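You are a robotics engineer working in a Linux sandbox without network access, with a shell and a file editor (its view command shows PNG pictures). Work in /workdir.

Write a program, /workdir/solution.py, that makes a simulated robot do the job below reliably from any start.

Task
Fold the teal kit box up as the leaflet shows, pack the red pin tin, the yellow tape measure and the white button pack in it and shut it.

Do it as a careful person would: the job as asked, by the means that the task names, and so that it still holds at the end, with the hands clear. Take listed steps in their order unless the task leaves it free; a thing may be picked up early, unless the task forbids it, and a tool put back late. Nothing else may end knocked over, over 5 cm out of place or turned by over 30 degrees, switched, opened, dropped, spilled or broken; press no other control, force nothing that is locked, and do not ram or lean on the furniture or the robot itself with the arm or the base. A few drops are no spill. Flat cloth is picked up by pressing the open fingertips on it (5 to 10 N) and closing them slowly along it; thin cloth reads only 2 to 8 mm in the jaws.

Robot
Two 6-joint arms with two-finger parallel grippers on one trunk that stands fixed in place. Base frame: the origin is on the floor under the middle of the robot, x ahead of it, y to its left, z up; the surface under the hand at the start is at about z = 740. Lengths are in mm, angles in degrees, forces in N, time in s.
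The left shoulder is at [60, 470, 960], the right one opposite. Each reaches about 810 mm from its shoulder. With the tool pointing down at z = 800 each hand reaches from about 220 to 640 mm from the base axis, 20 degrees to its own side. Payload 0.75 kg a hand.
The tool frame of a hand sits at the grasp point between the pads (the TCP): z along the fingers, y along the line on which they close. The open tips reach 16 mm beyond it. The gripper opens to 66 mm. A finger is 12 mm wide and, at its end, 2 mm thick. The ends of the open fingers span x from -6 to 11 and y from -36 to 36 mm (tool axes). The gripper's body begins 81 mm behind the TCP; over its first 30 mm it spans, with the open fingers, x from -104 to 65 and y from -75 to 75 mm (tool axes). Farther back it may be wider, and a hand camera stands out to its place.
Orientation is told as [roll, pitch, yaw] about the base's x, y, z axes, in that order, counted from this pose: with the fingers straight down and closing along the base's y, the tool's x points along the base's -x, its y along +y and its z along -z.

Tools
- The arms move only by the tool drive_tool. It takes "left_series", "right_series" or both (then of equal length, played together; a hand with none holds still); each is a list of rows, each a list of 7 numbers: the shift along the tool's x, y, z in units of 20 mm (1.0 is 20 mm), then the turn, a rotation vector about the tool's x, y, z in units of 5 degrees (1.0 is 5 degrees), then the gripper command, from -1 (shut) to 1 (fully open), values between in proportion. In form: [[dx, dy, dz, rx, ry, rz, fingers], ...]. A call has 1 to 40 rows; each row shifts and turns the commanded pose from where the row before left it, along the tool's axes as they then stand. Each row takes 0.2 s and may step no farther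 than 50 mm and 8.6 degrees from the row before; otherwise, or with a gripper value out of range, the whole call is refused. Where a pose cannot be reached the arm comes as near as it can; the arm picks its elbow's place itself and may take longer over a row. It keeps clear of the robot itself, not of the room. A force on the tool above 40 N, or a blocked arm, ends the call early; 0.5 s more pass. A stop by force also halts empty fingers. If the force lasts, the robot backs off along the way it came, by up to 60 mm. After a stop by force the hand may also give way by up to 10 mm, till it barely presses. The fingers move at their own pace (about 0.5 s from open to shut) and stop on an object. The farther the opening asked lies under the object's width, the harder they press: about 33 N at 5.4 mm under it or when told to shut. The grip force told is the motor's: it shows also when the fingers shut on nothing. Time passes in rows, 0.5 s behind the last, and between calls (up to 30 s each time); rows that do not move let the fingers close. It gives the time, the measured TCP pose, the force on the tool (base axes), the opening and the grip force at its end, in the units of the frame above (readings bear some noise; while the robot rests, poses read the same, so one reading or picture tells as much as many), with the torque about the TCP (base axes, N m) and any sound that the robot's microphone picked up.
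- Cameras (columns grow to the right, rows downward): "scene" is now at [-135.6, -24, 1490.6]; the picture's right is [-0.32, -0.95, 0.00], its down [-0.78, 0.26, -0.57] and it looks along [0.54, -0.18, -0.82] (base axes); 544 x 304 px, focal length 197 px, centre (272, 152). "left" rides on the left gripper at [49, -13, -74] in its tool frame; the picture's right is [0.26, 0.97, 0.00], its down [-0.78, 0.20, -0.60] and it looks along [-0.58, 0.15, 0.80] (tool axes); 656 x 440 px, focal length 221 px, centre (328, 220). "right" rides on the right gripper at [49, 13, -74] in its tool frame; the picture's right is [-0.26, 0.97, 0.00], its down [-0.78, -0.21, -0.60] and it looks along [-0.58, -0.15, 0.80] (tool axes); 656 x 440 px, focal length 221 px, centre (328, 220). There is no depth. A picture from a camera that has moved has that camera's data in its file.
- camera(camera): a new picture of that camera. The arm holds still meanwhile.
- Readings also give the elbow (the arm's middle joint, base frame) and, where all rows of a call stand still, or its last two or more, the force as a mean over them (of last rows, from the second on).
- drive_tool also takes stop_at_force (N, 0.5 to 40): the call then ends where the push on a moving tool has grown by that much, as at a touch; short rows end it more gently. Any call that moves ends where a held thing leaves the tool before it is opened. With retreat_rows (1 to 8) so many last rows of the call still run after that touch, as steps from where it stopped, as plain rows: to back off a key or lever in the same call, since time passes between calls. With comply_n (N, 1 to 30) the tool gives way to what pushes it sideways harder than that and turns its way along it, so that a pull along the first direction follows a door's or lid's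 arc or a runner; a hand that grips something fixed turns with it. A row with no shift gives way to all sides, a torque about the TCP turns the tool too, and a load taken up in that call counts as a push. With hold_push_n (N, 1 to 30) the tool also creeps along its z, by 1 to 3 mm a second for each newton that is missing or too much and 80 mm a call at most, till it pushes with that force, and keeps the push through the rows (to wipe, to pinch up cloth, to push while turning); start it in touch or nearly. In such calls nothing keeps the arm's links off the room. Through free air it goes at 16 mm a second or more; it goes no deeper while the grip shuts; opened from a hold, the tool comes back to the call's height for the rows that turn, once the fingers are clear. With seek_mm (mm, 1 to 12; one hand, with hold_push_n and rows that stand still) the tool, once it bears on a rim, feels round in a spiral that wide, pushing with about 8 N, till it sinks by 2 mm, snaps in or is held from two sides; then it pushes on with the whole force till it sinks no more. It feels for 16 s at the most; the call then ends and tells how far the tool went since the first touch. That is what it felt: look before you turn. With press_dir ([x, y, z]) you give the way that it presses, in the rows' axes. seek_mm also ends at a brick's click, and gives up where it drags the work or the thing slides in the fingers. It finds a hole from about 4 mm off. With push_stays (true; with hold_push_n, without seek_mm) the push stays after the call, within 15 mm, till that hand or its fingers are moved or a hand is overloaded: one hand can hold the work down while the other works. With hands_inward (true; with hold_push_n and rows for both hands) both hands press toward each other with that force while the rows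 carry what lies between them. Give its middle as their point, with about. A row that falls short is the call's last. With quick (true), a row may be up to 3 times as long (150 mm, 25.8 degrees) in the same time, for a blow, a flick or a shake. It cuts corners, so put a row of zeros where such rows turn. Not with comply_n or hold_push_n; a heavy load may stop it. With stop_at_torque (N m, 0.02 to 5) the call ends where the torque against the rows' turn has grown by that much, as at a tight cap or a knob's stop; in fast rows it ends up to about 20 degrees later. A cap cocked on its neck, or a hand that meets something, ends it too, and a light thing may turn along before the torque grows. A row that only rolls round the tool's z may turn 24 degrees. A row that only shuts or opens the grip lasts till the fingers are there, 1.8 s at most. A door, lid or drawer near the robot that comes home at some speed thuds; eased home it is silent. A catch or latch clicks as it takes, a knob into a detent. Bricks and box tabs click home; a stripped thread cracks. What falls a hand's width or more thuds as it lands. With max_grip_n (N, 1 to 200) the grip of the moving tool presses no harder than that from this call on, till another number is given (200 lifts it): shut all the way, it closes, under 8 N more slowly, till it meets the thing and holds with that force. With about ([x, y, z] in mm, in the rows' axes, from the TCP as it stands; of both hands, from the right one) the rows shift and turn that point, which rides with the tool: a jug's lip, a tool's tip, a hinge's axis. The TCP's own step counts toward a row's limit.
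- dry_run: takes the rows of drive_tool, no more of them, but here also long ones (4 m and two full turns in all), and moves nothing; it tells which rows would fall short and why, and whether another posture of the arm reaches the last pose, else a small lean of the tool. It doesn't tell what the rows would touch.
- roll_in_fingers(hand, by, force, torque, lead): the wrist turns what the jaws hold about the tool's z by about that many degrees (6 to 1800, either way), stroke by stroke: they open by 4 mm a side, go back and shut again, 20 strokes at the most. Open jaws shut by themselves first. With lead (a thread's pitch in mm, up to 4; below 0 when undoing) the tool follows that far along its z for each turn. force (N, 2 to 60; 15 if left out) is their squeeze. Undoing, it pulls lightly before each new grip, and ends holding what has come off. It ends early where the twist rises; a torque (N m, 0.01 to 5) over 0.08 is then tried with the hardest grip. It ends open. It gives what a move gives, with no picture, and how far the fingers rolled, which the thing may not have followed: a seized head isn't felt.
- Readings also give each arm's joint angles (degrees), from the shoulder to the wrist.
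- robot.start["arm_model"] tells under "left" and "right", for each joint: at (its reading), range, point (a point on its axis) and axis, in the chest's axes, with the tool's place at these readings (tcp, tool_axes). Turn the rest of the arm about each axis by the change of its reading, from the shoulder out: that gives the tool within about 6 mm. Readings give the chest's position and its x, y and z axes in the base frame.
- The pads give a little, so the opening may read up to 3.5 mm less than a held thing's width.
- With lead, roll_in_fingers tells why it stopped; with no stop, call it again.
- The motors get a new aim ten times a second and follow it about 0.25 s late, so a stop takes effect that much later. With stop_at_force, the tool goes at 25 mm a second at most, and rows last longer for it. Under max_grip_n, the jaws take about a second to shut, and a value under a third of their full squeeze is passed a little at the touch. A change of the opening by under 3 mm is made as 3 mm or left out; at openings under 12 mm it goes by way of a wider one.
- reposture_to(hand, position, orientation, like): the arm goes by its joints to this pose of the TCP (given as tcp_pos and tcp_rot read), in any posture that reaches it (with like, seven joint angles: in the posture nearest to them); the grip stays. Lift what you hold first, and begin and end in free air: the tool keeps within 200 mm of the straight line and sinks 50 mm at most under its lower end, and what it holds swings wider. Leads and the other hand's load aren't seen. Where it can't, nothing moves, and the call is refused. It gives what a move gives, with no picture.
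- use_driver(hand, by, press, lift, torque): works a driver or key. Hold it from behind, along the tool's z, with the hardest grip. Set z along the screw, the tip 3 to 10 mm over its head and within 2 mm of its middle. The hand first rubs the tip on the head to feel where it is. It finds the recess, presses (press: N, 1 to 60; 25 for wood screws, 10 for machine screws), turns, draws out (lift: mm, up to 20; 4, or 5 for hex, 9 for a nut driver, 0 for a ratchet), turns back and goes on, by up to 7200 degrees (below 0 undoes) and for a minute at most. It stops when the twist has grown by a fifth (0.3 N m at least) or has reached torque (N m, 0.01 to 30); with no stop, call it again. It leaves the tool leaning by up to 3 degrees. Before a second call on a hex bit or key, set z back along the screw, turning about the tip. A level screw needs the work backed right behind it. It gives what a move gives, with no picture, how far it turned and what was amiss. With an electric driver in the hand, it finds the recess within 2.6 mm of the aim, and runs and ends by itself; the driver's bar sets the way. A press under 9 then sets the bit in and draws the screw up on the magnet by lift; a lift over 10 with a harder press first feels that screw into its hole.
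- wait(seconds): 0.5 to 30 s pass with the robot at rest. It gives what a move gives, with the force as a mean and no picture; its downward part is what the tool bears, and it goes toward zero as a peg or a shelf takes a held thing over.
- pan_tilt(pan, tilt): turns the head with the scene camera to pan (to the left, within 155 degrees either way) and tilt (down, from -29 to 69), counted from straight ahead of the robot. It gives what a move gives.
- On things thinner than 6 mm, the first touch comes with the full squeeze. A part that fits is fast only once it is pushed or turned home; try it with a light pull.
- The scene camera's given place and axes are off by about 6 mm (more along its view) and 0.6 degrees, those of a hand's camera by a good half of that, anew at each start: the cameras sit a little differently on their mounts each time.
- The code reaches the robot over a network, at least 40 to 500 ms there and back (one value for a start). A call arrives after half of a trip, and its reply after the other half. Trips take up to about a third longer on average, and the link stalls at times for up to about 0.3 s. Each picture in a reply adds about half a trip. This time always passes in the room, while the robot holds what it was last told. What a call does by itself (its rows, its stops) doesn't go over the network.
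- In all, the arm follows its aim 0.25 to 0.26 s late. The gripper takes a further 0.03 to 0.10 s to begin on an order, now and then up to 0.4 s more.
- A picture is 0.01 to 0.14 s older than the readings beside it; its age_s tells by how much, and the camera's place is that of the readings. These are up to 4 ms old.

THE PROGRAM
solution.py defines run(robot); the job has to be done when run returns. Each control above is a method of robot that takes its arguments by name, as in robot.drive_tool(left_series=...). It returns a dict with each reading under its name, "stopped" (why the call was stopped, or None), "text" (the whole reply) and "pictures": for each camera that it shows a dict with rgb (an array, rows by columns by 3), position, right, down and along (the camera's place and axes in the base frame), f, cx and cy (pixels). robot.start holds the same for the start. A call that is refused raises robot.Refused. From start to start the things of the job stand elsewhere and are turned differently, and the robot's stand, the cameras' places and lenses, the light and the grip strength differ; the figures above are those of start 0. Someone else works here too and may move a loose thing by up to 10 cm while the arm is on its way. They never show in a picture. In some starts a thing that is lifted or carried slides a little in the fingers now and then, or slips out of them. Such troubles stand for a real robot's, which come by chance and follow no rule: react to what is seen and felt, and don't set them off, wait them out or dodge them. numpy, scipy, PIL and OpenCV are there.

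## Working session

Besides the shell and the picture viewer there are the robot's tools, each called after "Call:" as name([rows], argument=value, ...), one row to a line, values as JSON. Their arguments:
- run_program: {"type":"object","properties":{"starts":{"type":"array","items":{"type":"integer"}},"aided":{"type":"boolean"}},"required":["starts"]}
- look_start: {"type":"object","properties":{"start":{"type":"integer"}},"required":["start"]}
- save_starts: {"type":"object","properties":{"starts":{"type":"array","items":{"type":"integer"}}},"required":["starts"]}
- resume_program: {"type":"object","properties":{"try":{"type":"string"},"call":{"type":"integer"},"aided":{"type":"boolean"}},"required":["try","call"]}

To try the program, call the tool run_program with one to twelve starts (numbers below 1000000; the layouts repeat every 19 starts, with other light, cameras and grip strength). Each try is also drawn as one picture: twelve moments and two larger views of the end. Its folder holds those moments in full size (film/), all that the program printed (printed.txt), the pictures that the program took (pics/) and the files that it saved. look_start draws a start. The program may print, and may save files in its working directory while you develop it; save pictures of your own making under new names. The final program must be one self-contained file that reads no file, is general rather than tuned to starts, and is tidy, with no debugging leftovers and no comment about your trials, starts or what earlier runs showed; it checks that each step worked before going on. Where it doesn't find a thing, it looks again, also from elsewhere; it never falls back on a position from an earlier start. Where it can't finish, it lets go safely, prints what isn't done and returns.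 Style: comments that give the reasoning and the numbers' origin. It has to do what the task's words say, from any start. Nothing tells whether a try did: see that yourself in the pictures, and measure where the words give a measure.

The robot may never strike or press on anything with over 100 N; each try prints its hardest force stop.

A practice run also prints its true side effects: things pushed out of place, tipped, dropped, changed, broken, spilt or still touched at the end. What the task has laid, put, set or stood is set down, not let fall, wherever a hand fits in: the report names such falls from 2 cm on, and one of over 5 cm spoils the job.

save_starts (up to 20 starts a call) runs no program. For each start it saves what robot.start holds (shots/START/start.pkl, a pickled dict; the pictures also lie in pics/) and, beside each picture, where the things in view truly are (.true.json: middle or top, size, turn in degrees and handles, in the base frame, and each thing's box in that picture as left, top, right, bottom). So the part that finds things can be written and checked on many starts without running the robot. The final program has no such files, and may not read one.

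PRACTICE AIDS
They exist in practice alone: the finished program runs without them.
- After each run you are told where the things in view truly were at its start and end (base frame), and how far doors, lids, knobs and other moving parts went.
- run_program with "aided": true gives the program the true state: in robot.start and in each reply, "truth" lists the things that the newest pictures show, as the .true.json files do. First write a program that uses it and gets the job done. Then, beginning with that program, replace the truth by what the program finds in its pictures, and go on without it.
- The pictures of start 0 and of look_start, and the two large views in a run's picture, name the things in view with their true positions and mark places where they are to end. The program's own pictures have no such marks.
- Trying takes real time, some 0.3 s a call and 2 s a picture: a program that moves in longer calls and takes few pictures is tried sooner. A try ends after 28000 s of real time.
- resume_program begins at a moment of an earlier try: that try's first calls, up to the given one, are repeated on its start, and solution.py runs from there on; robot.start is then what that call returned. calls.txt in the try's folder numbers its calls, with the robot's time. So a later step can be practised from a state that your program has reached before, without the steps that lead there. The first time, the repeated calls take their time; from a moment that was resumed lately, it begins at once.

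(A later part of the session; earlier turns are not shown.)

```bash
cd /workdir; python3 -c "
import cv2, numpy as np
ims=[cv2.rotate(cv2.imread(f'shots/{i}/pics/000_left.png'),cv2.ROTATE_180) for i in range(9)]
rows=[np.hstack(ims[r*3:r*3+3]) for r in range(3)]
cv2.imwrite(f'v/lefts.png',np.vstack(rows))
"
python3 -c "
import json
for i in [2,11,12,16,5]:
    T={}
    for c in ['scene','left','right']:
        for t in json.load(open(f'shots/{i}/pics/000_{c}.true.json'))['things']: T[t['name']]=t
    if i==2:
      for n,t in T.items(): print({k:v for k,v in t.items() if k!='box'})
    print(i,len(T))
"; python3 -c "
import pickle
for i in range(19):
    d=pickle.load(open(f'shots/{i}/start.pkl','rb'))
    p=d['pictures']
    print(i,d['left_tcp_pos'],d['right_tcp_pos'],d['chest position'],d['head pan, tilt'] if 'head pan, tilt' in d else None,p['scene']['position'],p['scene']['f'],p['left']['f'],p['right']['f'],d['arm_model']['left']['point'][1],d['arm_model']['right']['point'][1])
"
```

```text
{'name': 'teal kit box', 'centre': [453.0, 83.0, 741.0], 'size': [178.0, 153.0, 3.0], 'yaw': 5.0, 'tilt': 0, 'foot_top_z': [740.0, 743.0]}
{'name': 'red pin tin', 'centre': [450.0, -206.0, 759.0], 'size': [66.0, 44.0, 20.0], 'yaw': -103.0, 'tilt': 0, 'foot_top_z': [749.0, 769.0]}
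{'name': 'teal kit box inside', 'top': [453.0, 85.0, 743.0], 'size': [151.0, 116.0], 'yaw': 5.0}
{'name': 'yellow tape measure', 'centre': [537.0, -230.0, 758.0], 'size': [50.0, 50.0, 19.0], 'yaw': -126.0, 'tilt': 0, 'foot_top_z': [749.0, 768.0]}
{'name': 'white button pack', 'centre': [624.0, -255.0, 759.0], 'size': [70.0, 46.0, 21.0], 'yaw': -110.0, 'tilt': 0, 'foot_top_z': [749.0, 770.0]}
{'name': 'teal kit box left side', 'centre': [339.0, 73.0, 741.0], 'moves': 'turns', 'axis': [-0.09, 1.0, 0.0], 'pivot': [364.0, 75.0, 741.0], 'now': 0.0, 'shut_open': [90.0, 0.0]}
{'name': 'teal kit box left back ear', 'centre': [330.0, 174.0, 741.0], 'handles': [[338.0, 197.0, 741.0]], 'moves': 'turns', 'axis': [1.0, 0.09, 0.0], 'pivot': [332.0, 146.0, 741.0], 'now': 0.0, 'shut_open': [90.0, 0.0]}
{'name': 'teal kit box back wall', 'centre': [444.0, 185.0, 741.0], 'moves': 'turns', 'axis': [1.0, 0.09, 0.0], 'pivot': [446.0, 159.0, 741.0], 'now': -0.0, 'shut_open': [90.0, 0.0]}
{'name': 'teal kit box left front ear', 'centre': [348.0, -29.0, 741.0], 'handles': [[360.0, -51.0, 741.0]], 'moves': 'turns', 'axis': [-1.0, -0.09, 0.0], 'pivot': [345.0, 0.0, 741.0], 'now': -0.0, 'shut_open': [90.0, 0.0]}
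{'name': 'teal kit box left lid wing', 'centre': [332.0, 276.0, 741.0], 'handles': [[315.0, 286.0, 741.0]], 'moves': 'turns', 'axis': [-0.09, 1.0, 0.0], 'pivot': [351.0, 274.0, 741.0], 'now': 0.0, 'shut_open': [90.0, 0.0]}
{'name': 'teal kit box front wall', 'centre': [462.0, -19.0, 741.0], 'moves': 'turns', 'axis': [-1.0, -0.09, 0.0], 'pivot': [460.0, 7.0, 741.0], 'now': -0.0, 'shut_open': [90.0, 0.0]}
{'name': 'teal kit box lid', 'centre': [435.0, 282.0, 741.0], 'moves': 'turns', 'axis': [1.0, 0.09, 0.0], 'pivot': [442.0, 210.0, 741.0], 'now': 0.0, 'shut_open': [90.0, 0.0]}
{'name': 'teal kit box wall top', 'centre': [464.0, -47.0, 741.0], 'moves': 'turns', 'axis': [-1.0, -0.09, 0.0], 'pivot': [464.0, -44.0, 741.0], 'now': -0.0, 'shut_open': [90.0, 0.0]}
{'name': 'teal kit box inner wall', 'centre': [467.0, -76.0, 741.0], 'handles': [[468.0, -93.0, 741.0]], 'moves': 'turns', 'axis': [-1.0, -0.09, 0.0], 'pivot': [465.0, -51.0, 741.0], 'now': -0.0, 'shut_open': [90.0, 0.0]}
{'name': 'teal kit box right side', 'centre': [567.0, 93.0, 741.0], 'moves': 'turns', 'axis': [0.09, -1.0, 0.0], 'pivot': [542.0, 91.0, 741.0], 'now': 0.0, 'shut_open': [90.0, 0.0]}
{'name': 'teal kit box right back ear', 'centre': [558.0, 195.0, 741.0], 'handles': [[552.0, 216.0, 741.0]], 'moves': 'turns', 'axis': [1.0, 0.09, 0.0], 'pivot': [561.0, 166.0, 741.0], 'now': 0.0, 'shut_open': [90.0, 0.0]}
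2 16
11 16
12 16
16 16
5 16
0 [341.4, 90.0, 1005.0] [346.6, -233.6, 1025.9] [-0.1, -0.0, 959.9] [-18.7, 55.2] [-135.6  -24.  1490.6] 196.6 220.6 220.6 [60.0, 470.0, 0.0] [60.0, -470.0, 0.0]
1 [374.0, 185.9, 968.4] [381.3, -167.7, 981.0] [0.1, -0.0, 960.0] None [-105.2 -493.5 1380.8] 408.3 220.6 220.6 [60.0, 470.0, 0.0] [60.0, -470.0, 0.0]
2 [335.1, 112.1, 1034.1] [342.0, -240.1, 1071.0] [-0.1, 0.0, 960.0] None [  61.9  233.6 2051.3] 417.6 220.6 220.6 [60.0, 470.0, 0.0] [60.0, -470.0, 0.0]
3 [338.2, 103.1, 1023.1] [436.7, -349.4, 1024.2] [0.1, -0.1, 960.0] None [ 140.7  209.9 1723.1] 323.0 220.6 220.6 [60.0, 470.0, 0.0] [60.0, -470.0, 0.0]
4 [347.9, 55.4, 970.4] [322.7, -307.0, 1007.2] [0.1, 0.1, 959.8] [-12.9, 48.1] [-126.4  -18.4 1500.3] 224.4 220.6 220.6 [60.0, 470.0, 0.0] [60.0, -470.0, 0.0]
5 [325.7, 137.9, 1035.6] [320.4, -723.9, 1064.5] [0.0, -0.1, 960.2] None [ 107.2  426.  1787.1] 336.6 220.6 220.6 [60.0, 470.0, 0.0] [60.0, -470.0, 0.0]
6 [353.2, 8.1, 1009.4] [402.9, -332.4, 1007.2] [0.2, 0.1, 959.9] [15.2, 68.8] [-151.    15.3 1474.7] 215.7 220.6 220.6 [60.0, 470.0, 0.0] [60.0, -470.0, 0.0]
7 [351.2, 29.4, 998.1] [376.7, -352.4, 1060.8] [-0.1, -0.2, 960.0] None [-158.1  251.1 2037.1] 417.6 220.6 220.6 [60.0, 470.0, 0.0] [60.0, -470.0, 0.0]
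8 [341.4, 90.7, 1012.0] [321.8, -146.0, 1024.5] [-0.0, -0.0, 960.2] None [ 106.5  106.  1812.5] 417.6 220.6 220.6 [60.0, 470.0, 0.0] [60.0, -470.0, 0.0]
9 [283.1, -49.2, 941.6] [287.3, -413.6, 994.0] [0.0, -0.0, 960.1] None [  -6.  -773.1 1261.4] 417.6 220.6 220.6 [60.0, 470.0, 0.0] [60.0, -470.0, 0.0]
10 [333.3, 117.3, 1000.6] [271.5, -99.0, 1063.5] [-0.1, 0.0, 960.1] [10.2, 60.1] [-138.6   12.4 1484.4] 221.9 220.6 220.6 [60.0, 470.0, 0.0] [60.0, -470.0, 0.0]
11 [347.4, 60.6, 1011.2] [348.8, -230.2, 1053.2] [-0.2, 0.1, 960.0] None [ -55.2   70.3 2032.9] 417.6 220.6 220.6 [60.0, 470.0, 0.0] [60.0, -470.0, 0.0]
12 [287.2, 36.2, 1061.1] [362.7, -299.8, 1002.1] [-0.1, -0.1, 960.0] None [ -95.   -68.  2015.5] 417.6 220.6 220.6 [60.0, 470.0, 0.0] [60.0, -470.0, 0.0]
13 [317.9, 155.6, 1047.8] [337.9, -100.7, 1036.8] [-0.1, 0.1, 960.0] None [ -79.8 -497.5 1338.2] 417.6 220.6 220.6 [60.0, 470.0, 0.0] [60.0, -470.0, 0.0]
14 [287.7, 3.0, 943.0] [340.3, -358.0, 1020.0] [0.0, 0.1, 960.1] None [  67.5   18.4 1719.2] 313.7 220.6 220.6 [60.0, 470.0, 0.0] [60.0, -470.0, 0.0]
15 [284.5, 50.0, 1066.7] [366.8, -281.3, 1010.9] [-0.1, 0.1, 959.9] None [-129.8   25.9 2064.5] 417.6 220.6 220.6 [60.0, 470.0, 0.0] [60.0, -470.0, 0.0]
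16 [269.4, 107.6, 1058.1] [261.8, -122.7, 1069.9] [0.2, 0.1, 960.1] None [   8.9   89.5 1764.1] 417.6 220.6 220.6 [60.0, 470.0, 0.0] [60.0, -470.0, 0.0]
17 [351.2, 30.7, 982.8] [408.7, -385.5, 1044.1] [0.0, 0.0, 959.9] [10.5, 57.5] [-135.6   13.2 1487.5] 187.9 220.6 220.6 [60.0, 470.0, 0.0] [60.0, -470.0, 0.0]
18 [340.3, 93.1, 978.1] [339.8, -243.6, 1051.9] [-0.0, -0.1, 959.9] [-19.1, 50.1] [-130.7  -26.3 1497.5] 204.7 220.6 220.6 [60.0, 470.0, 0.0] [60.0, -470.0, 0.0]
```

View /workdir/v/lefts.png

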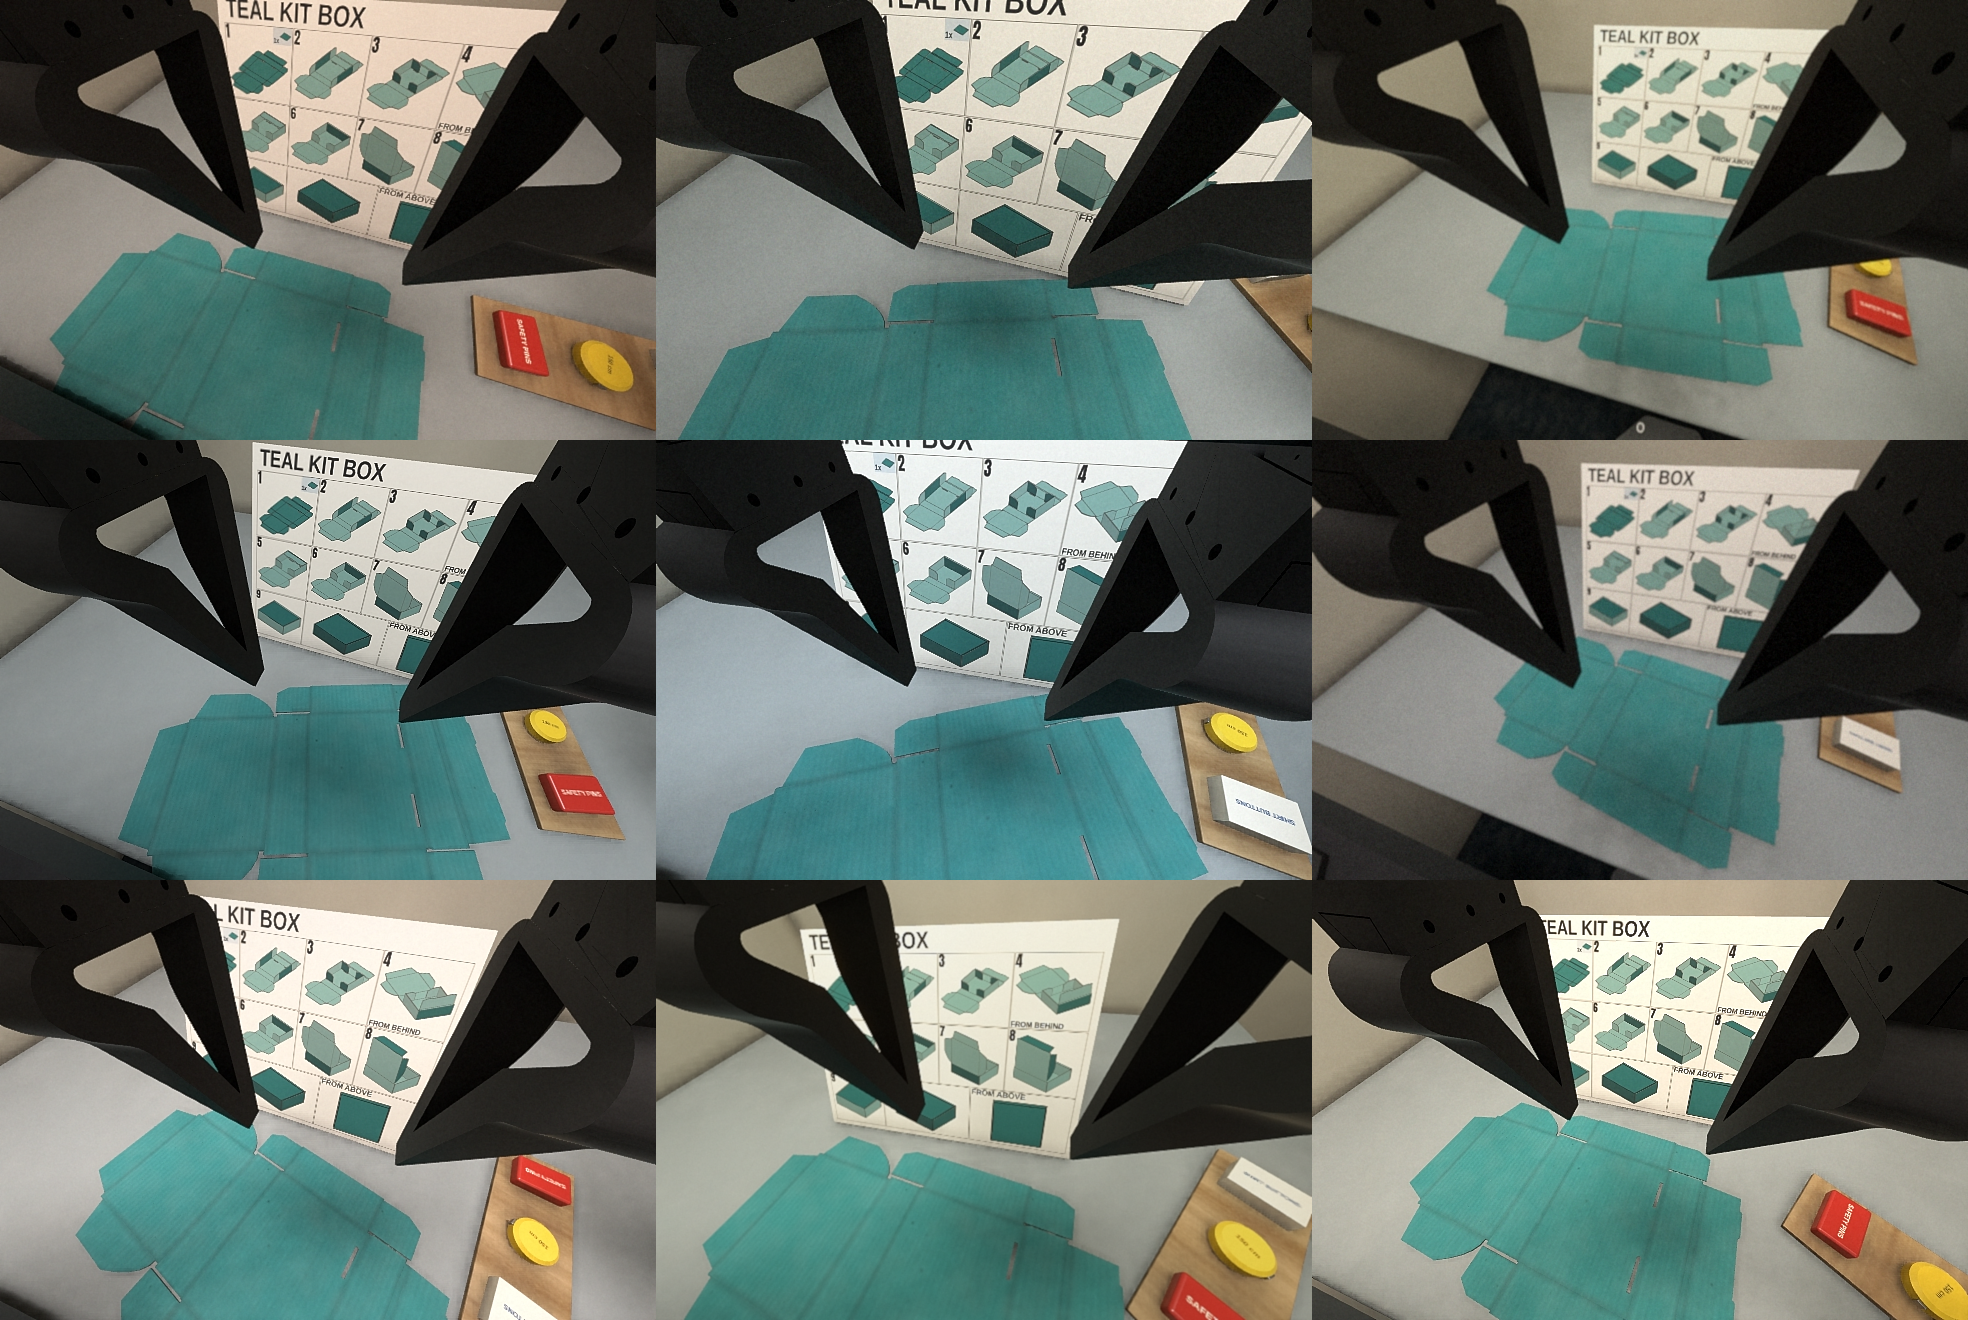

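```bash
mkdir -p /workdir/dev; cd /workdir/dev; cat > lib0.py <<'EOF'
import numpy as np, time, pickle
from scipy.spatial.transform import Rotation as Rot
R0 = np.diag([-1.0, 1.0, -1.0])
def rpy(r, p, y):
    return Rot.from_euler('xyz', [r, p, y], degrees=True).as_matrix() @ R0
def to_rpy(R):
    return Rot.from_matrix(R @ R0).as_euler('xyz', degrees=True)
def rows_to(p0, R0_, p1, R1, g, step=30.0, turn=6.0, n=None):
    rv = Rot.from_matrix(R0_.T @ R1).as_rotvec()
    if n is None:
        n = int(max(1, np.ceil(np.linalg.norm(p1 - p0) / step), np.ceil(np.degrees(np.linalg.norm(rv)) / turn)))
    rows = []; R = R0_.copy(); dR = Rot.from_rotvec(rv / n).as_matrix()
    for i in range(n):
        d = R.T @ (p1 - p0) / n
        rows.append([*(d / 20.0), *(np.degrees(rv / n) / 5.0), g])
        R = R @ dR
    return [[float(v) for v in r] for r in rows]
EOF
cat > t1.py <<'EOF'
def run(robot):
    s = robot.start
    p = np.array(s['left_tcp_pos']); R = rpy(*s['left_tcp_rot'])
    def go(p1, R1, g=1):
        nonlocal p, R
        p1 = np.array(p1, float)
        r = robot.drive_tool(left_series=rows_to(p, R, p1, R1, g))
        p, R = p1, R1
        print('cmd', p1, to_rpy(R1).round(1), 'got', r['left_tcp_pos'], r['left_tcp_rot'], r['stopped'], r['left_contact_force'], list(r['pictures']))
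        return r
    r = go([420, 200, 1000], rpy(0, -25, 0)); print(r['text']); print(r.keys())
    r = robot.camera(camera='left'); print(r['text'])
    for y in (260, 160, 60, -20):
        for (x, z) in ((520, 1010), (480, 930)):
            go([x, y, z], rpy(0, -25, 0))
            robot.camera(camera='left')
    r = robot.dry_run(left_series=[[0,0,1,0,0,0,1]]); print(r)
    for i in range(4):
        r = robot.drive_tool(left_series=[[0,0,0,0,0,0,1]]); print(r['t'], r['left_tcp_pos'], r['left_tcp_rot'])
EOF
cat lib0.py t1.py > ../solution.py
```

```text
(no output)
```

Call:
run_program(starts=[8], aided=true)

```text
start 8: the program ran to its end; ended at 19 s after 23 calls; force stops 0; side effects: none; picture: runs/003_start8/film.png
truly, at the start (base frame, mm): teal kit box middle [341.0, 162.0, 741.0], turned -5.0 degrees; red pin tin middle [404.0, -143.0, 759.0], turned 151.0 degrees; teal kit box inside top [341.0, 163.0, 743.0], turned -5.0 degrees; yellow tape measure middle [357.0, -219.0, 758.0], turned 128.0 degrees; white button pack middle [310.0, -296.0, 759.0], turned 144.0 degrees; teal kit box front wall middle [331.0, 60.0, 741.0], turned to -0.0 degrees (shut 90.0, open 0.0); teal kit box wall top middle [329.0, 31.0, 741.0], turned to -0.0 degrees (shut 90.0, open 0.0); teal kit box inner wall middle [326.0, 3.0, 741.0], turned to -0.0 degrees (shut 90.0, open 0.0); teal kit box right front ear middle [445.0, 49.0, 741.0], turned to -0.0 degrees (shut 90.0, open 0.0); notions board middle [357.0, -219.0, 744.0], turned 148.0 degrees; teal kit box right side middle [455.0, 151.0, 741.0], turned to 0.0 degrees (shut 90.0, open 0.0); teal kit box left front ear middle [217.0, 70.0, 741.0], turned to -0.0 degrees (shut 90.0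, open 0.0); teal kit box left side middle [226.0, 172.0, 741.0], turned to 0.0 degrees (shut 90.0, open 0.0); teal kit box back wall middle [350.0, 264.0, 741.0], turned to -0.0 degrees (shut 90.0, open 0.0); box leaflet middle [620.0, 153.0, 873.0], turned -91.0 degrees; teal kit box right back ear middle [464.0, 253.0, 741.0], turned to 0.0 degrees (shut 90.0, open 0.0)
truly, at the end (base frame, mm): teal kit box middle [341.0, 162.0, 741.0], turned -5.0 degrees; red pin tin middle [404.0, -143.0, 759.0], turned 151.0 degrees; teal kit box inside top [341.0, 163.0, 743.0], turned -5.0 degrees; yellow tape measure middle [357.0, -219.0, 758.0], turned 128.0 degrees; white button pack middle [310.0, -296.0, 759.0], turned 144.0 degrees; teal kit box right front ear middle [445.0, 49.0, 741.0], turned to -0.0 degrees (shut 90.0, open 0.0); teal kit box right side middle [455.0, 151.0, 741.0], turned to 0.0 degrees (shut 90.0, open 0.0); teal kit box wall top middle [329.0, 31.0, 741.0], turned to -0.0 degrees (shut 90.0, open 0.0); teal kit box inner wall middle [326.0, 3.0, 741.0], turned to -0.0 degrees (shut 90.0, open 0.0); teal kit box front wall middle [331.0, 60.0, 741.0], turned to -0.0 degrees (shut 90.0, open 0.0); box leaflet middle [620.0, 153.0, 873.0], turned -91.0 degrees; teal kit box right back ear middle [464.0, 253.0, 741.0], turned to 0.0 degrees (shut 90.0, open 0.0); teal kit box left front ear middle [217.0, 70.0, 741.0], turned to -0.0 degrees (shut 90.0, open 0.0); notions board middle [357.0, -219.0, 744.0], turned 148.0 degrees; teal kit box back wall middle [350.0, 264.0, 741.0], turned to -0.0 degrees (shut 90.0, open 0.0); teal kit box left side middle [226.0, 172.0, 741.0], turned to 0.0 degrees (shut 90.0, open 0.0)
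truly, parts that move: teal kit box front wall turns from 90 (shut) to 0 (open) degrees: -0 at the start, -0 to -0 on the way, -0 at the end; teal kit box wall top turns from 90 (shut) to 0 (open) degrees: -0 at the start, -0 to -0 on the way, -0 at the end; teal kit box inner wall turns from 90 (shut) to 0 (open) degrees: -0 at the start, -0 to -0 on the way, -0 at the end; teal kit box right front ear turns from 90 (shut) to 0 (open) degrees: -0 at the start, -0 to -0 on the way, -0 at the end; teal kit box right side turns from 90 (shut) to 0 (open) degrees: 0 at the start, 0 to 0 on the way, 0 at the end; teal kit box left front ear turns from 90 (shut) to 0 (open) degrees: -0 at the start, -0 to -0 on the way, -0 at the end; teal kit box left side turns from 90 (shut) to 0 (open) degrees: 0 at the start, 0 to 0 on the way, 0 at the end; teal kit box back wall turns from 90 (shut) to 0 (open) degrees: -0 at the start, -0 to -0 on the way, -0 at the end
aw': 128.0, 'tilt': 0, 'foot_top_z': [749.0, 768.0]}, {'name': 'white button pack', 'centre': [310.0, -296.0, 759.0], 'size': [70.0, 46.0, 21.0], 'yaw': 144.0, 'tilt': 0, 'foot_top_z': [749.0, 770.0]}, {'name': 'teal kit box right front ear', 'centre': [445.0, 49.0, 741.0], 'handles': [[439.0, 27.0, 741.0]], 'moves': 'turns', 'axis': [-1.0, 0.09, 0.0], 'pivot': [449.0, 78.0, 741.0], 'now': -0.0, 'shut_open': [90.0, 0.0]}, {'name': 'teal kit box right side', 'centre': [455.0, 151.0, 741.0], 'moves': 'turns', 'axis': [-0.09, -1.0, 0.0], 'pivot': [429.0, 154.0, 741.0], 'now': 0.0, 'shut_open': [90.0, 0.0]}, {'name': 'teal kit box wall top', 'centre': [329.0, 31.0, 741.0], 'moves': 'turns', 'axis': [-1.0, 0.09, 0.0], 'pivot': [329.0, 35.0, 741.0], 'now': -0.0, 'shut_open': [90.0, 0.0]}, {'name': 'teal kit box front wall',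 'centre': [331.0, 60.0, 741.0], 'moves': 'turns', 'axis': [-1.0, 0.09, 0.0], 'pivot': [334.0, 85.0, 741.0], 'now': -0.0, 'shut_open': [90.0, 0.0]}, {'name': 'teal kit box inner wall', 'centre': [326.0, 3.0, 741.0], 'handles': [[325.0, -14.0, 741.0]], 'moves': 'turns', 'axis': [-1.0, 0.09, 0.0], 'pivot': [329.0, 28.0, 741.0], 'now': -0.0, 'shut_open': [90.0, 0.0]}, {'name': 'box leaflet', 'centre': [620.0, 153.0, 873.0], 'size': [420.0, 193.0, 265.0], 'yaw': -91.0, 'tilt': 0, 'foot_top_z': [740.0, 1005.0]}, {'name': 'teal kit box right back ear', 'centre': [464.0, 253.0, 741.0], 'handles': [[462.0, 275.0, 741.0]], 'moves': 'turns', 'axis': [1.0, -0.09, 0.0], 'pivot': [462.0, 224.0, 741.0], 'now': 0.0, 'shut_open': [90.0, 0.0]}, {'name': 'teal kit box left front ear', 'centre': [217.0, 70.0, 741.0], 'handles': [[226.0, 46.0, 741.0]], 'moves': 'turns', 'axis': [-1.0, 0.09, 0.0], 'pivot': [219.0, 99.0, 741.0], 'now': -0.0, 'shut_open': [90.0, 0.0]}, {'name': 'notions board', 'centre': [357.0, -219.0, 744.0], 'size': [100.0, 270.0, 9.0], 'yaw': 148.0, 'tilt': 0, 'foot_top_z': [740.0, 749.0]}, {'name': 'teal kit box back wall', 'centre': [350.0, 264.0, 741.0], 'moves': 'turns', 'axis': [1.0, -0.09, 0.0], 'pivot': [348.0, 238.0, 741.0], 'now': -0.0, 'shut_open': [90.0, 0.0]}, {'name': 'teal kit box left side', 'centre': [226.0, 172.0, 741.0], 'moves': 'turns', 'axis': [0.09, 1.0, 0.0], 'pivot': [252.0, 170.0, 741.0], 'now': 0.0, 'shut_open': [90.0, 0.0]}], 'pictures': {}}
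16.4 [460.2, 21.5, 878.1] [1.2, -24.1, -0.4]
17.3 [460.1, 21.5, 878.3] [1.2, -24.1, -0.4]
18.2 [460.0, 21.4, 878.5] [1.2, -24.1, -0.4]
19.0 [460.0, 21.4, 878.6] [1.1, -24.1, -0.4]
```

```bash
cd /workdir/runs/003_start8; ls . pics film; cut -c1-400 printed.txt | head -70; cat calls.txt | cut -c1-200
```

```text
.:
calls.txt
film
film.png
pics
printed.txt
solution.py

film:
00_0s.png
01_0s.png
02_5s.png
03_5s.png
04_5s.png
05_10s.png
06_10s.png
07_15s.png
08_15s.png
09_15s.png
10_19s.png
11_19s.png

pics:
000_left.json
000_left.png
000_right.json
000_right.png
000_scene.json
000_scene.png
002_left.json
002_left.png
004_left.json
004_left.png
006_left.json
006_left.png
009_left.json
009_left.png
011_left.json
011_left.png
014_left.json
014_left.png
016_left.json
016_left.png
018_left.json
018_left.png
020_left.json
020_left.png
cmd [ 420.  200. 1000.] [  0. -25.   0.] got [419.1, 198.1, 996.1] [0.2, -24.1, -0.2] None [5.6, -5.8, 0.6] []
t: 1.6
left_tcp_pos: [419.1, 198.1, 996.1]
left_tcp_rot: [0.2, -24.1, -0.2]
left_contact_force: [5.6, -5.8, 0.6]
left_wrist_torque: [-0.01, 0.09, -0.04]
left_opening: 66.0
left_gripper_force: 0.0
left_joint angles: [44.5, 7.3, 0.0, 96.5, -19.3, 60.0, 51.6]
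left_elbow: [129.1, 402.1, 1250.1]
right_tcp_pos: [322.3, -145.6, 1024.3]
right_tcp_rot: [-0.9, 0.5, 0.2]
right_contact_force: [1.1, 1.6, 1.0]
right_wrist_torque: [0.04, -0.04, 0.01]
right_opening: 66.0
right_gripper_force: 0.0
right_joint angles: [51.1, 12.1, 0.0, 81.1, -0.1, 87.9, 50.8]
right_elbow: [136.2, -376.0, 1241.1]
left joints allow a turn about the tool's z of: [220.0, -120.0]
chest position: [-0.0, -0.0, 960.2]
chest axes: [[1.0, 0.0, 0.0], [0.0, 1.0, 0.0], [0.0, 0.0, 1.0]]
dict_keys(['stopped', 'text', 't', 'left_tcp_pos', 'left_tcp_rot', 'left_contact_force', 'left_wrist_torque', 'left_opening', 'left_gripper_force', 'left_joint angles', 'left_elbow', 'right_tcp_pos', 'right_tcp_rot', 'right_contact_force', 'right_wrist_torque', 'right_opening', 'right_gripper_force', 'right_joint angles', 'right_elbow', "left joints allow a turn about the tool's z of", 'chest posi
taken
cmd [ 520.  260. 1010.] [  0. -25.   0.] got [515.8, 261.2, 1009.2] [-0.4, -24.6, 0.3] None [-5.8, 3.0, -2.0] []
cmd [480. 260. 930.] [  0. -25.   0.] got [480.6, 261.9, 924.5] [0.0, -23.9, 0.4] None [6.4, -4.7, -0.5] []
cmd [ 520.  160. 1010.] [  0. -25.   0.] got [518.0, 163.9, 1010.0] [-0.2, -24.7, 0.5] None [-7.4, 5.8, -2.4] []
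cmd [480. 160. 930.] [  0. -25.   0.] got [480.8, 161.5, 922.7] [0.5, -23.9, 0.1] None [7.6, -5.4, -1.9] []
cmd [ 520.   60. 1010.] [  0. -25.   0.] got [521.4, 62.7, 1012.7] [-0.2, -24.9, 0.5] None [-6.8, 8.3, -2.3] []
cmd [480.  60. 930.] [  0. -25.   0.] got [481.1, 59.8, 920.2] [0.8, -24.0, -0.2] None [8.2, -9.3, -0.6] []
cmd [ 520.  -20. 1010.] [  0. -25.   0.] got [501.0, 22.5, 965.8] [0.8, -24.3, 0.1] None [-0.9, 1.7, 0.3] []
cmd [480. -20. 930.] [  0. -25.   0.] got [460.7, 20.8, 877.8] [1.2, -24.0, -0.3] None [8.5, -10.3, -1.7] []
{'stopped': None, 'text': 'every row is in reach', 'every row is in reach': '', 'truth': [{'name': 'teal kit box', 'centre': [341.0, 162.0, 741.0], 'size': [178.0, 153.0, 3.0], 'yaw': -5.0, 'tilt': 0, 'foot_top_z': [740.0, 743.0]}, {'name': 'red pin tin', 'centre': [404.0, -143.0, 759.0], 'size': [66.0, 44.0, 20.0], 'yaw': 151.0, 'tilt': 0, 'foot_top_z': [749.0, 769.0]}, {'name': 'teal kit box ins
16.4 [460.2, 21.5, 878.1] [1.2, -24.1, -0.4]
17.3 [460.1, 21.5, 878.3] [1.2, -24.1, -0.4]
18.2 [460.0, 21.4, 878.5] [1.2, -24.1, -0.4]
19.0 [460.0, 21.4, 878.6] [1.1, -24.1, -0.4]
1 1.6 s drive_tool
2 1.8 s camera
3 3.3 s drive_tool
4 3.5 s camera
5 4.8 s drive_tool
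6 5.0 s camera
7 6.8 s drive_tool
8 6.9 s camera
9 8.3 s drive_tool
10 8.5 s camera
11 10.2 s drive_tool
12 10.4 s camera
13 11.8 s drive_tool
14 11.9 s camera
15 13.5 s drive_tool
16 13.7 s camera
17 15.2 s drive_tool
18 15.3 s camera
19 15.6 s dry_run
20 16.4 s drive_tool
21 17.3 s drive_tool
22 18.2 s drive_tool
23 19.0 s drive_tool
```

View /workdir/runs/003_start8/film.png

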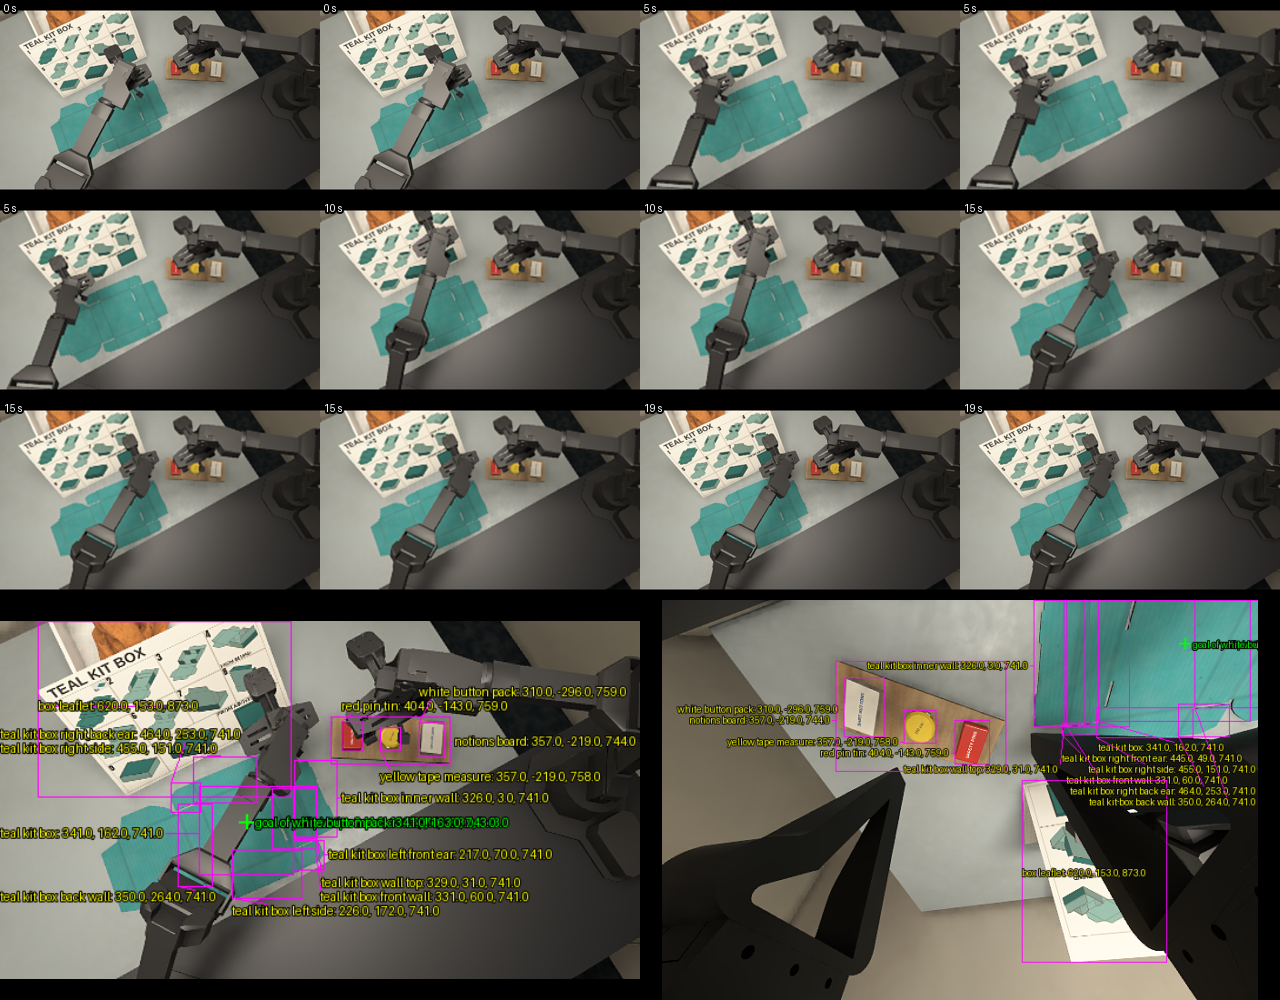

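```bash
cd /workdir; python3 -c "
import cv2, numpy as np,glob
fs=sorted(glob.glob('runs/003_start8/pics/*_left.png'))[1:]
ims=[cv2.rotate(cv2.imread(f),cv2.ROTATE_180) for f in fs]
rows=[np.hstack(ims[r*3:r*3+3]) for r in range(3)]
cv2.imwrite(f'v/lefts.png',np.vstack(rows))
"
```

```text
(no output)
```

View /workdir/v/lefts.png

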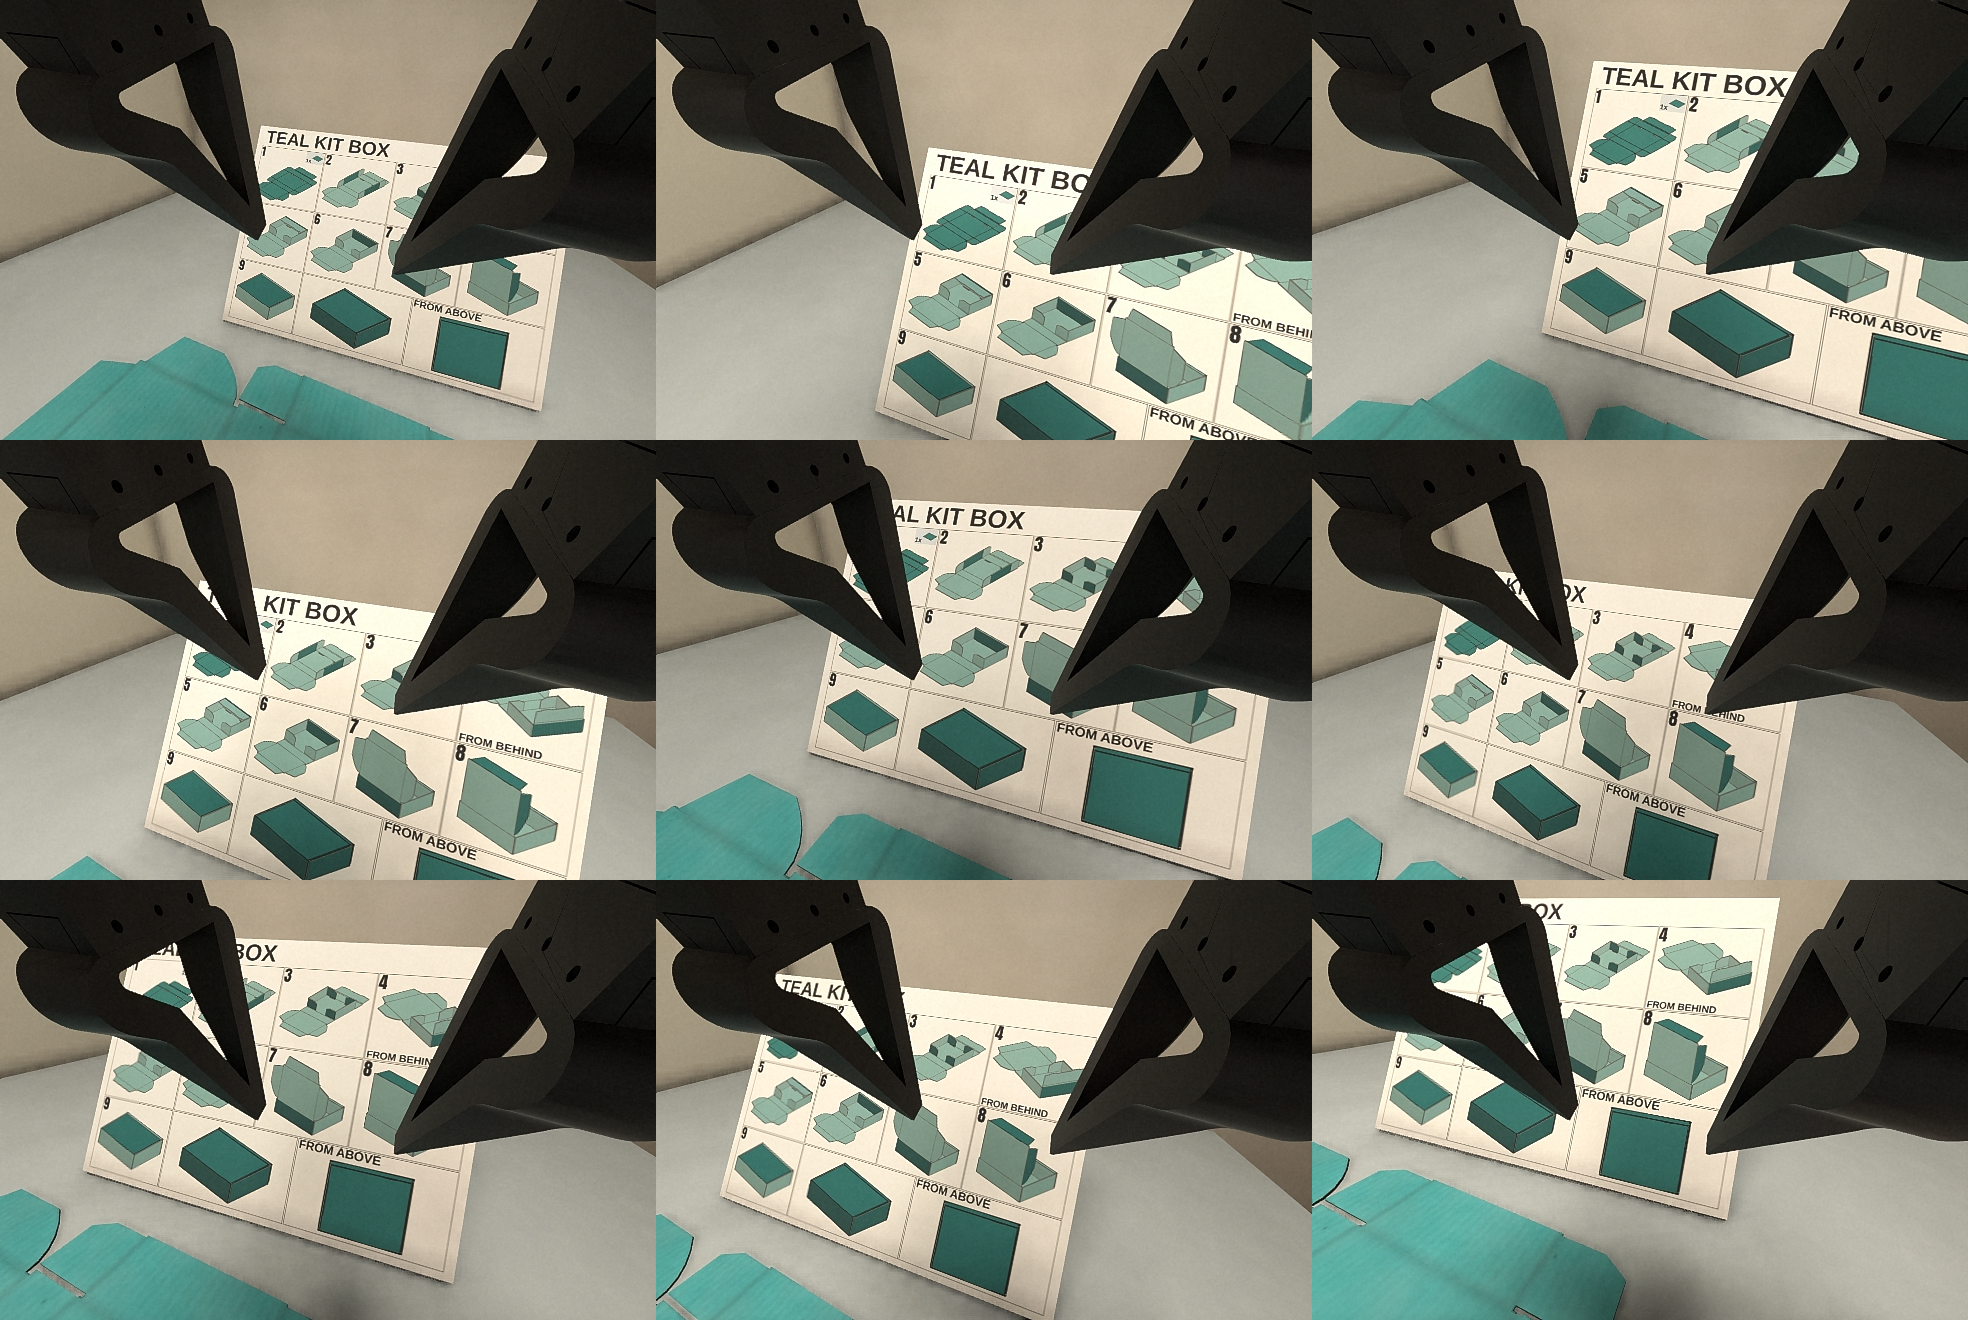

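```bash
cd /workdir; python3 -c "
import cv2, numpy as np,glob
fs=sorted(glob.glob('runs/003_start8/pics/*_left.png'))[1:]
ims=[cv2.rotate(cv2.imread(f),cv2.ROTATE_180) for f in fs]
def crop(i,cx,cy,s=60):
    return cv2.resize(ims[i][cy-s:cy+s,cx-s:cx+s],(480,480),interpolation=cv2.INTER_CUBIC)
c=[crop(2,320,140),crop(4,325,135),crop(8,300,85),crop(8,390,85),crop(2,310,212),crop(3,297,305),crop(1,500,355),crop(3,508,358),crop(2,290,300),crop(2,418,330,70),crop(4,482,355,70),crop(3,520,270)]
cv2.imwrite('v/leaf.png',np.vstack([np.hstack(c[r*4:r*4+4]) for r in range(3)]))
"
```

```text
(no output)
```

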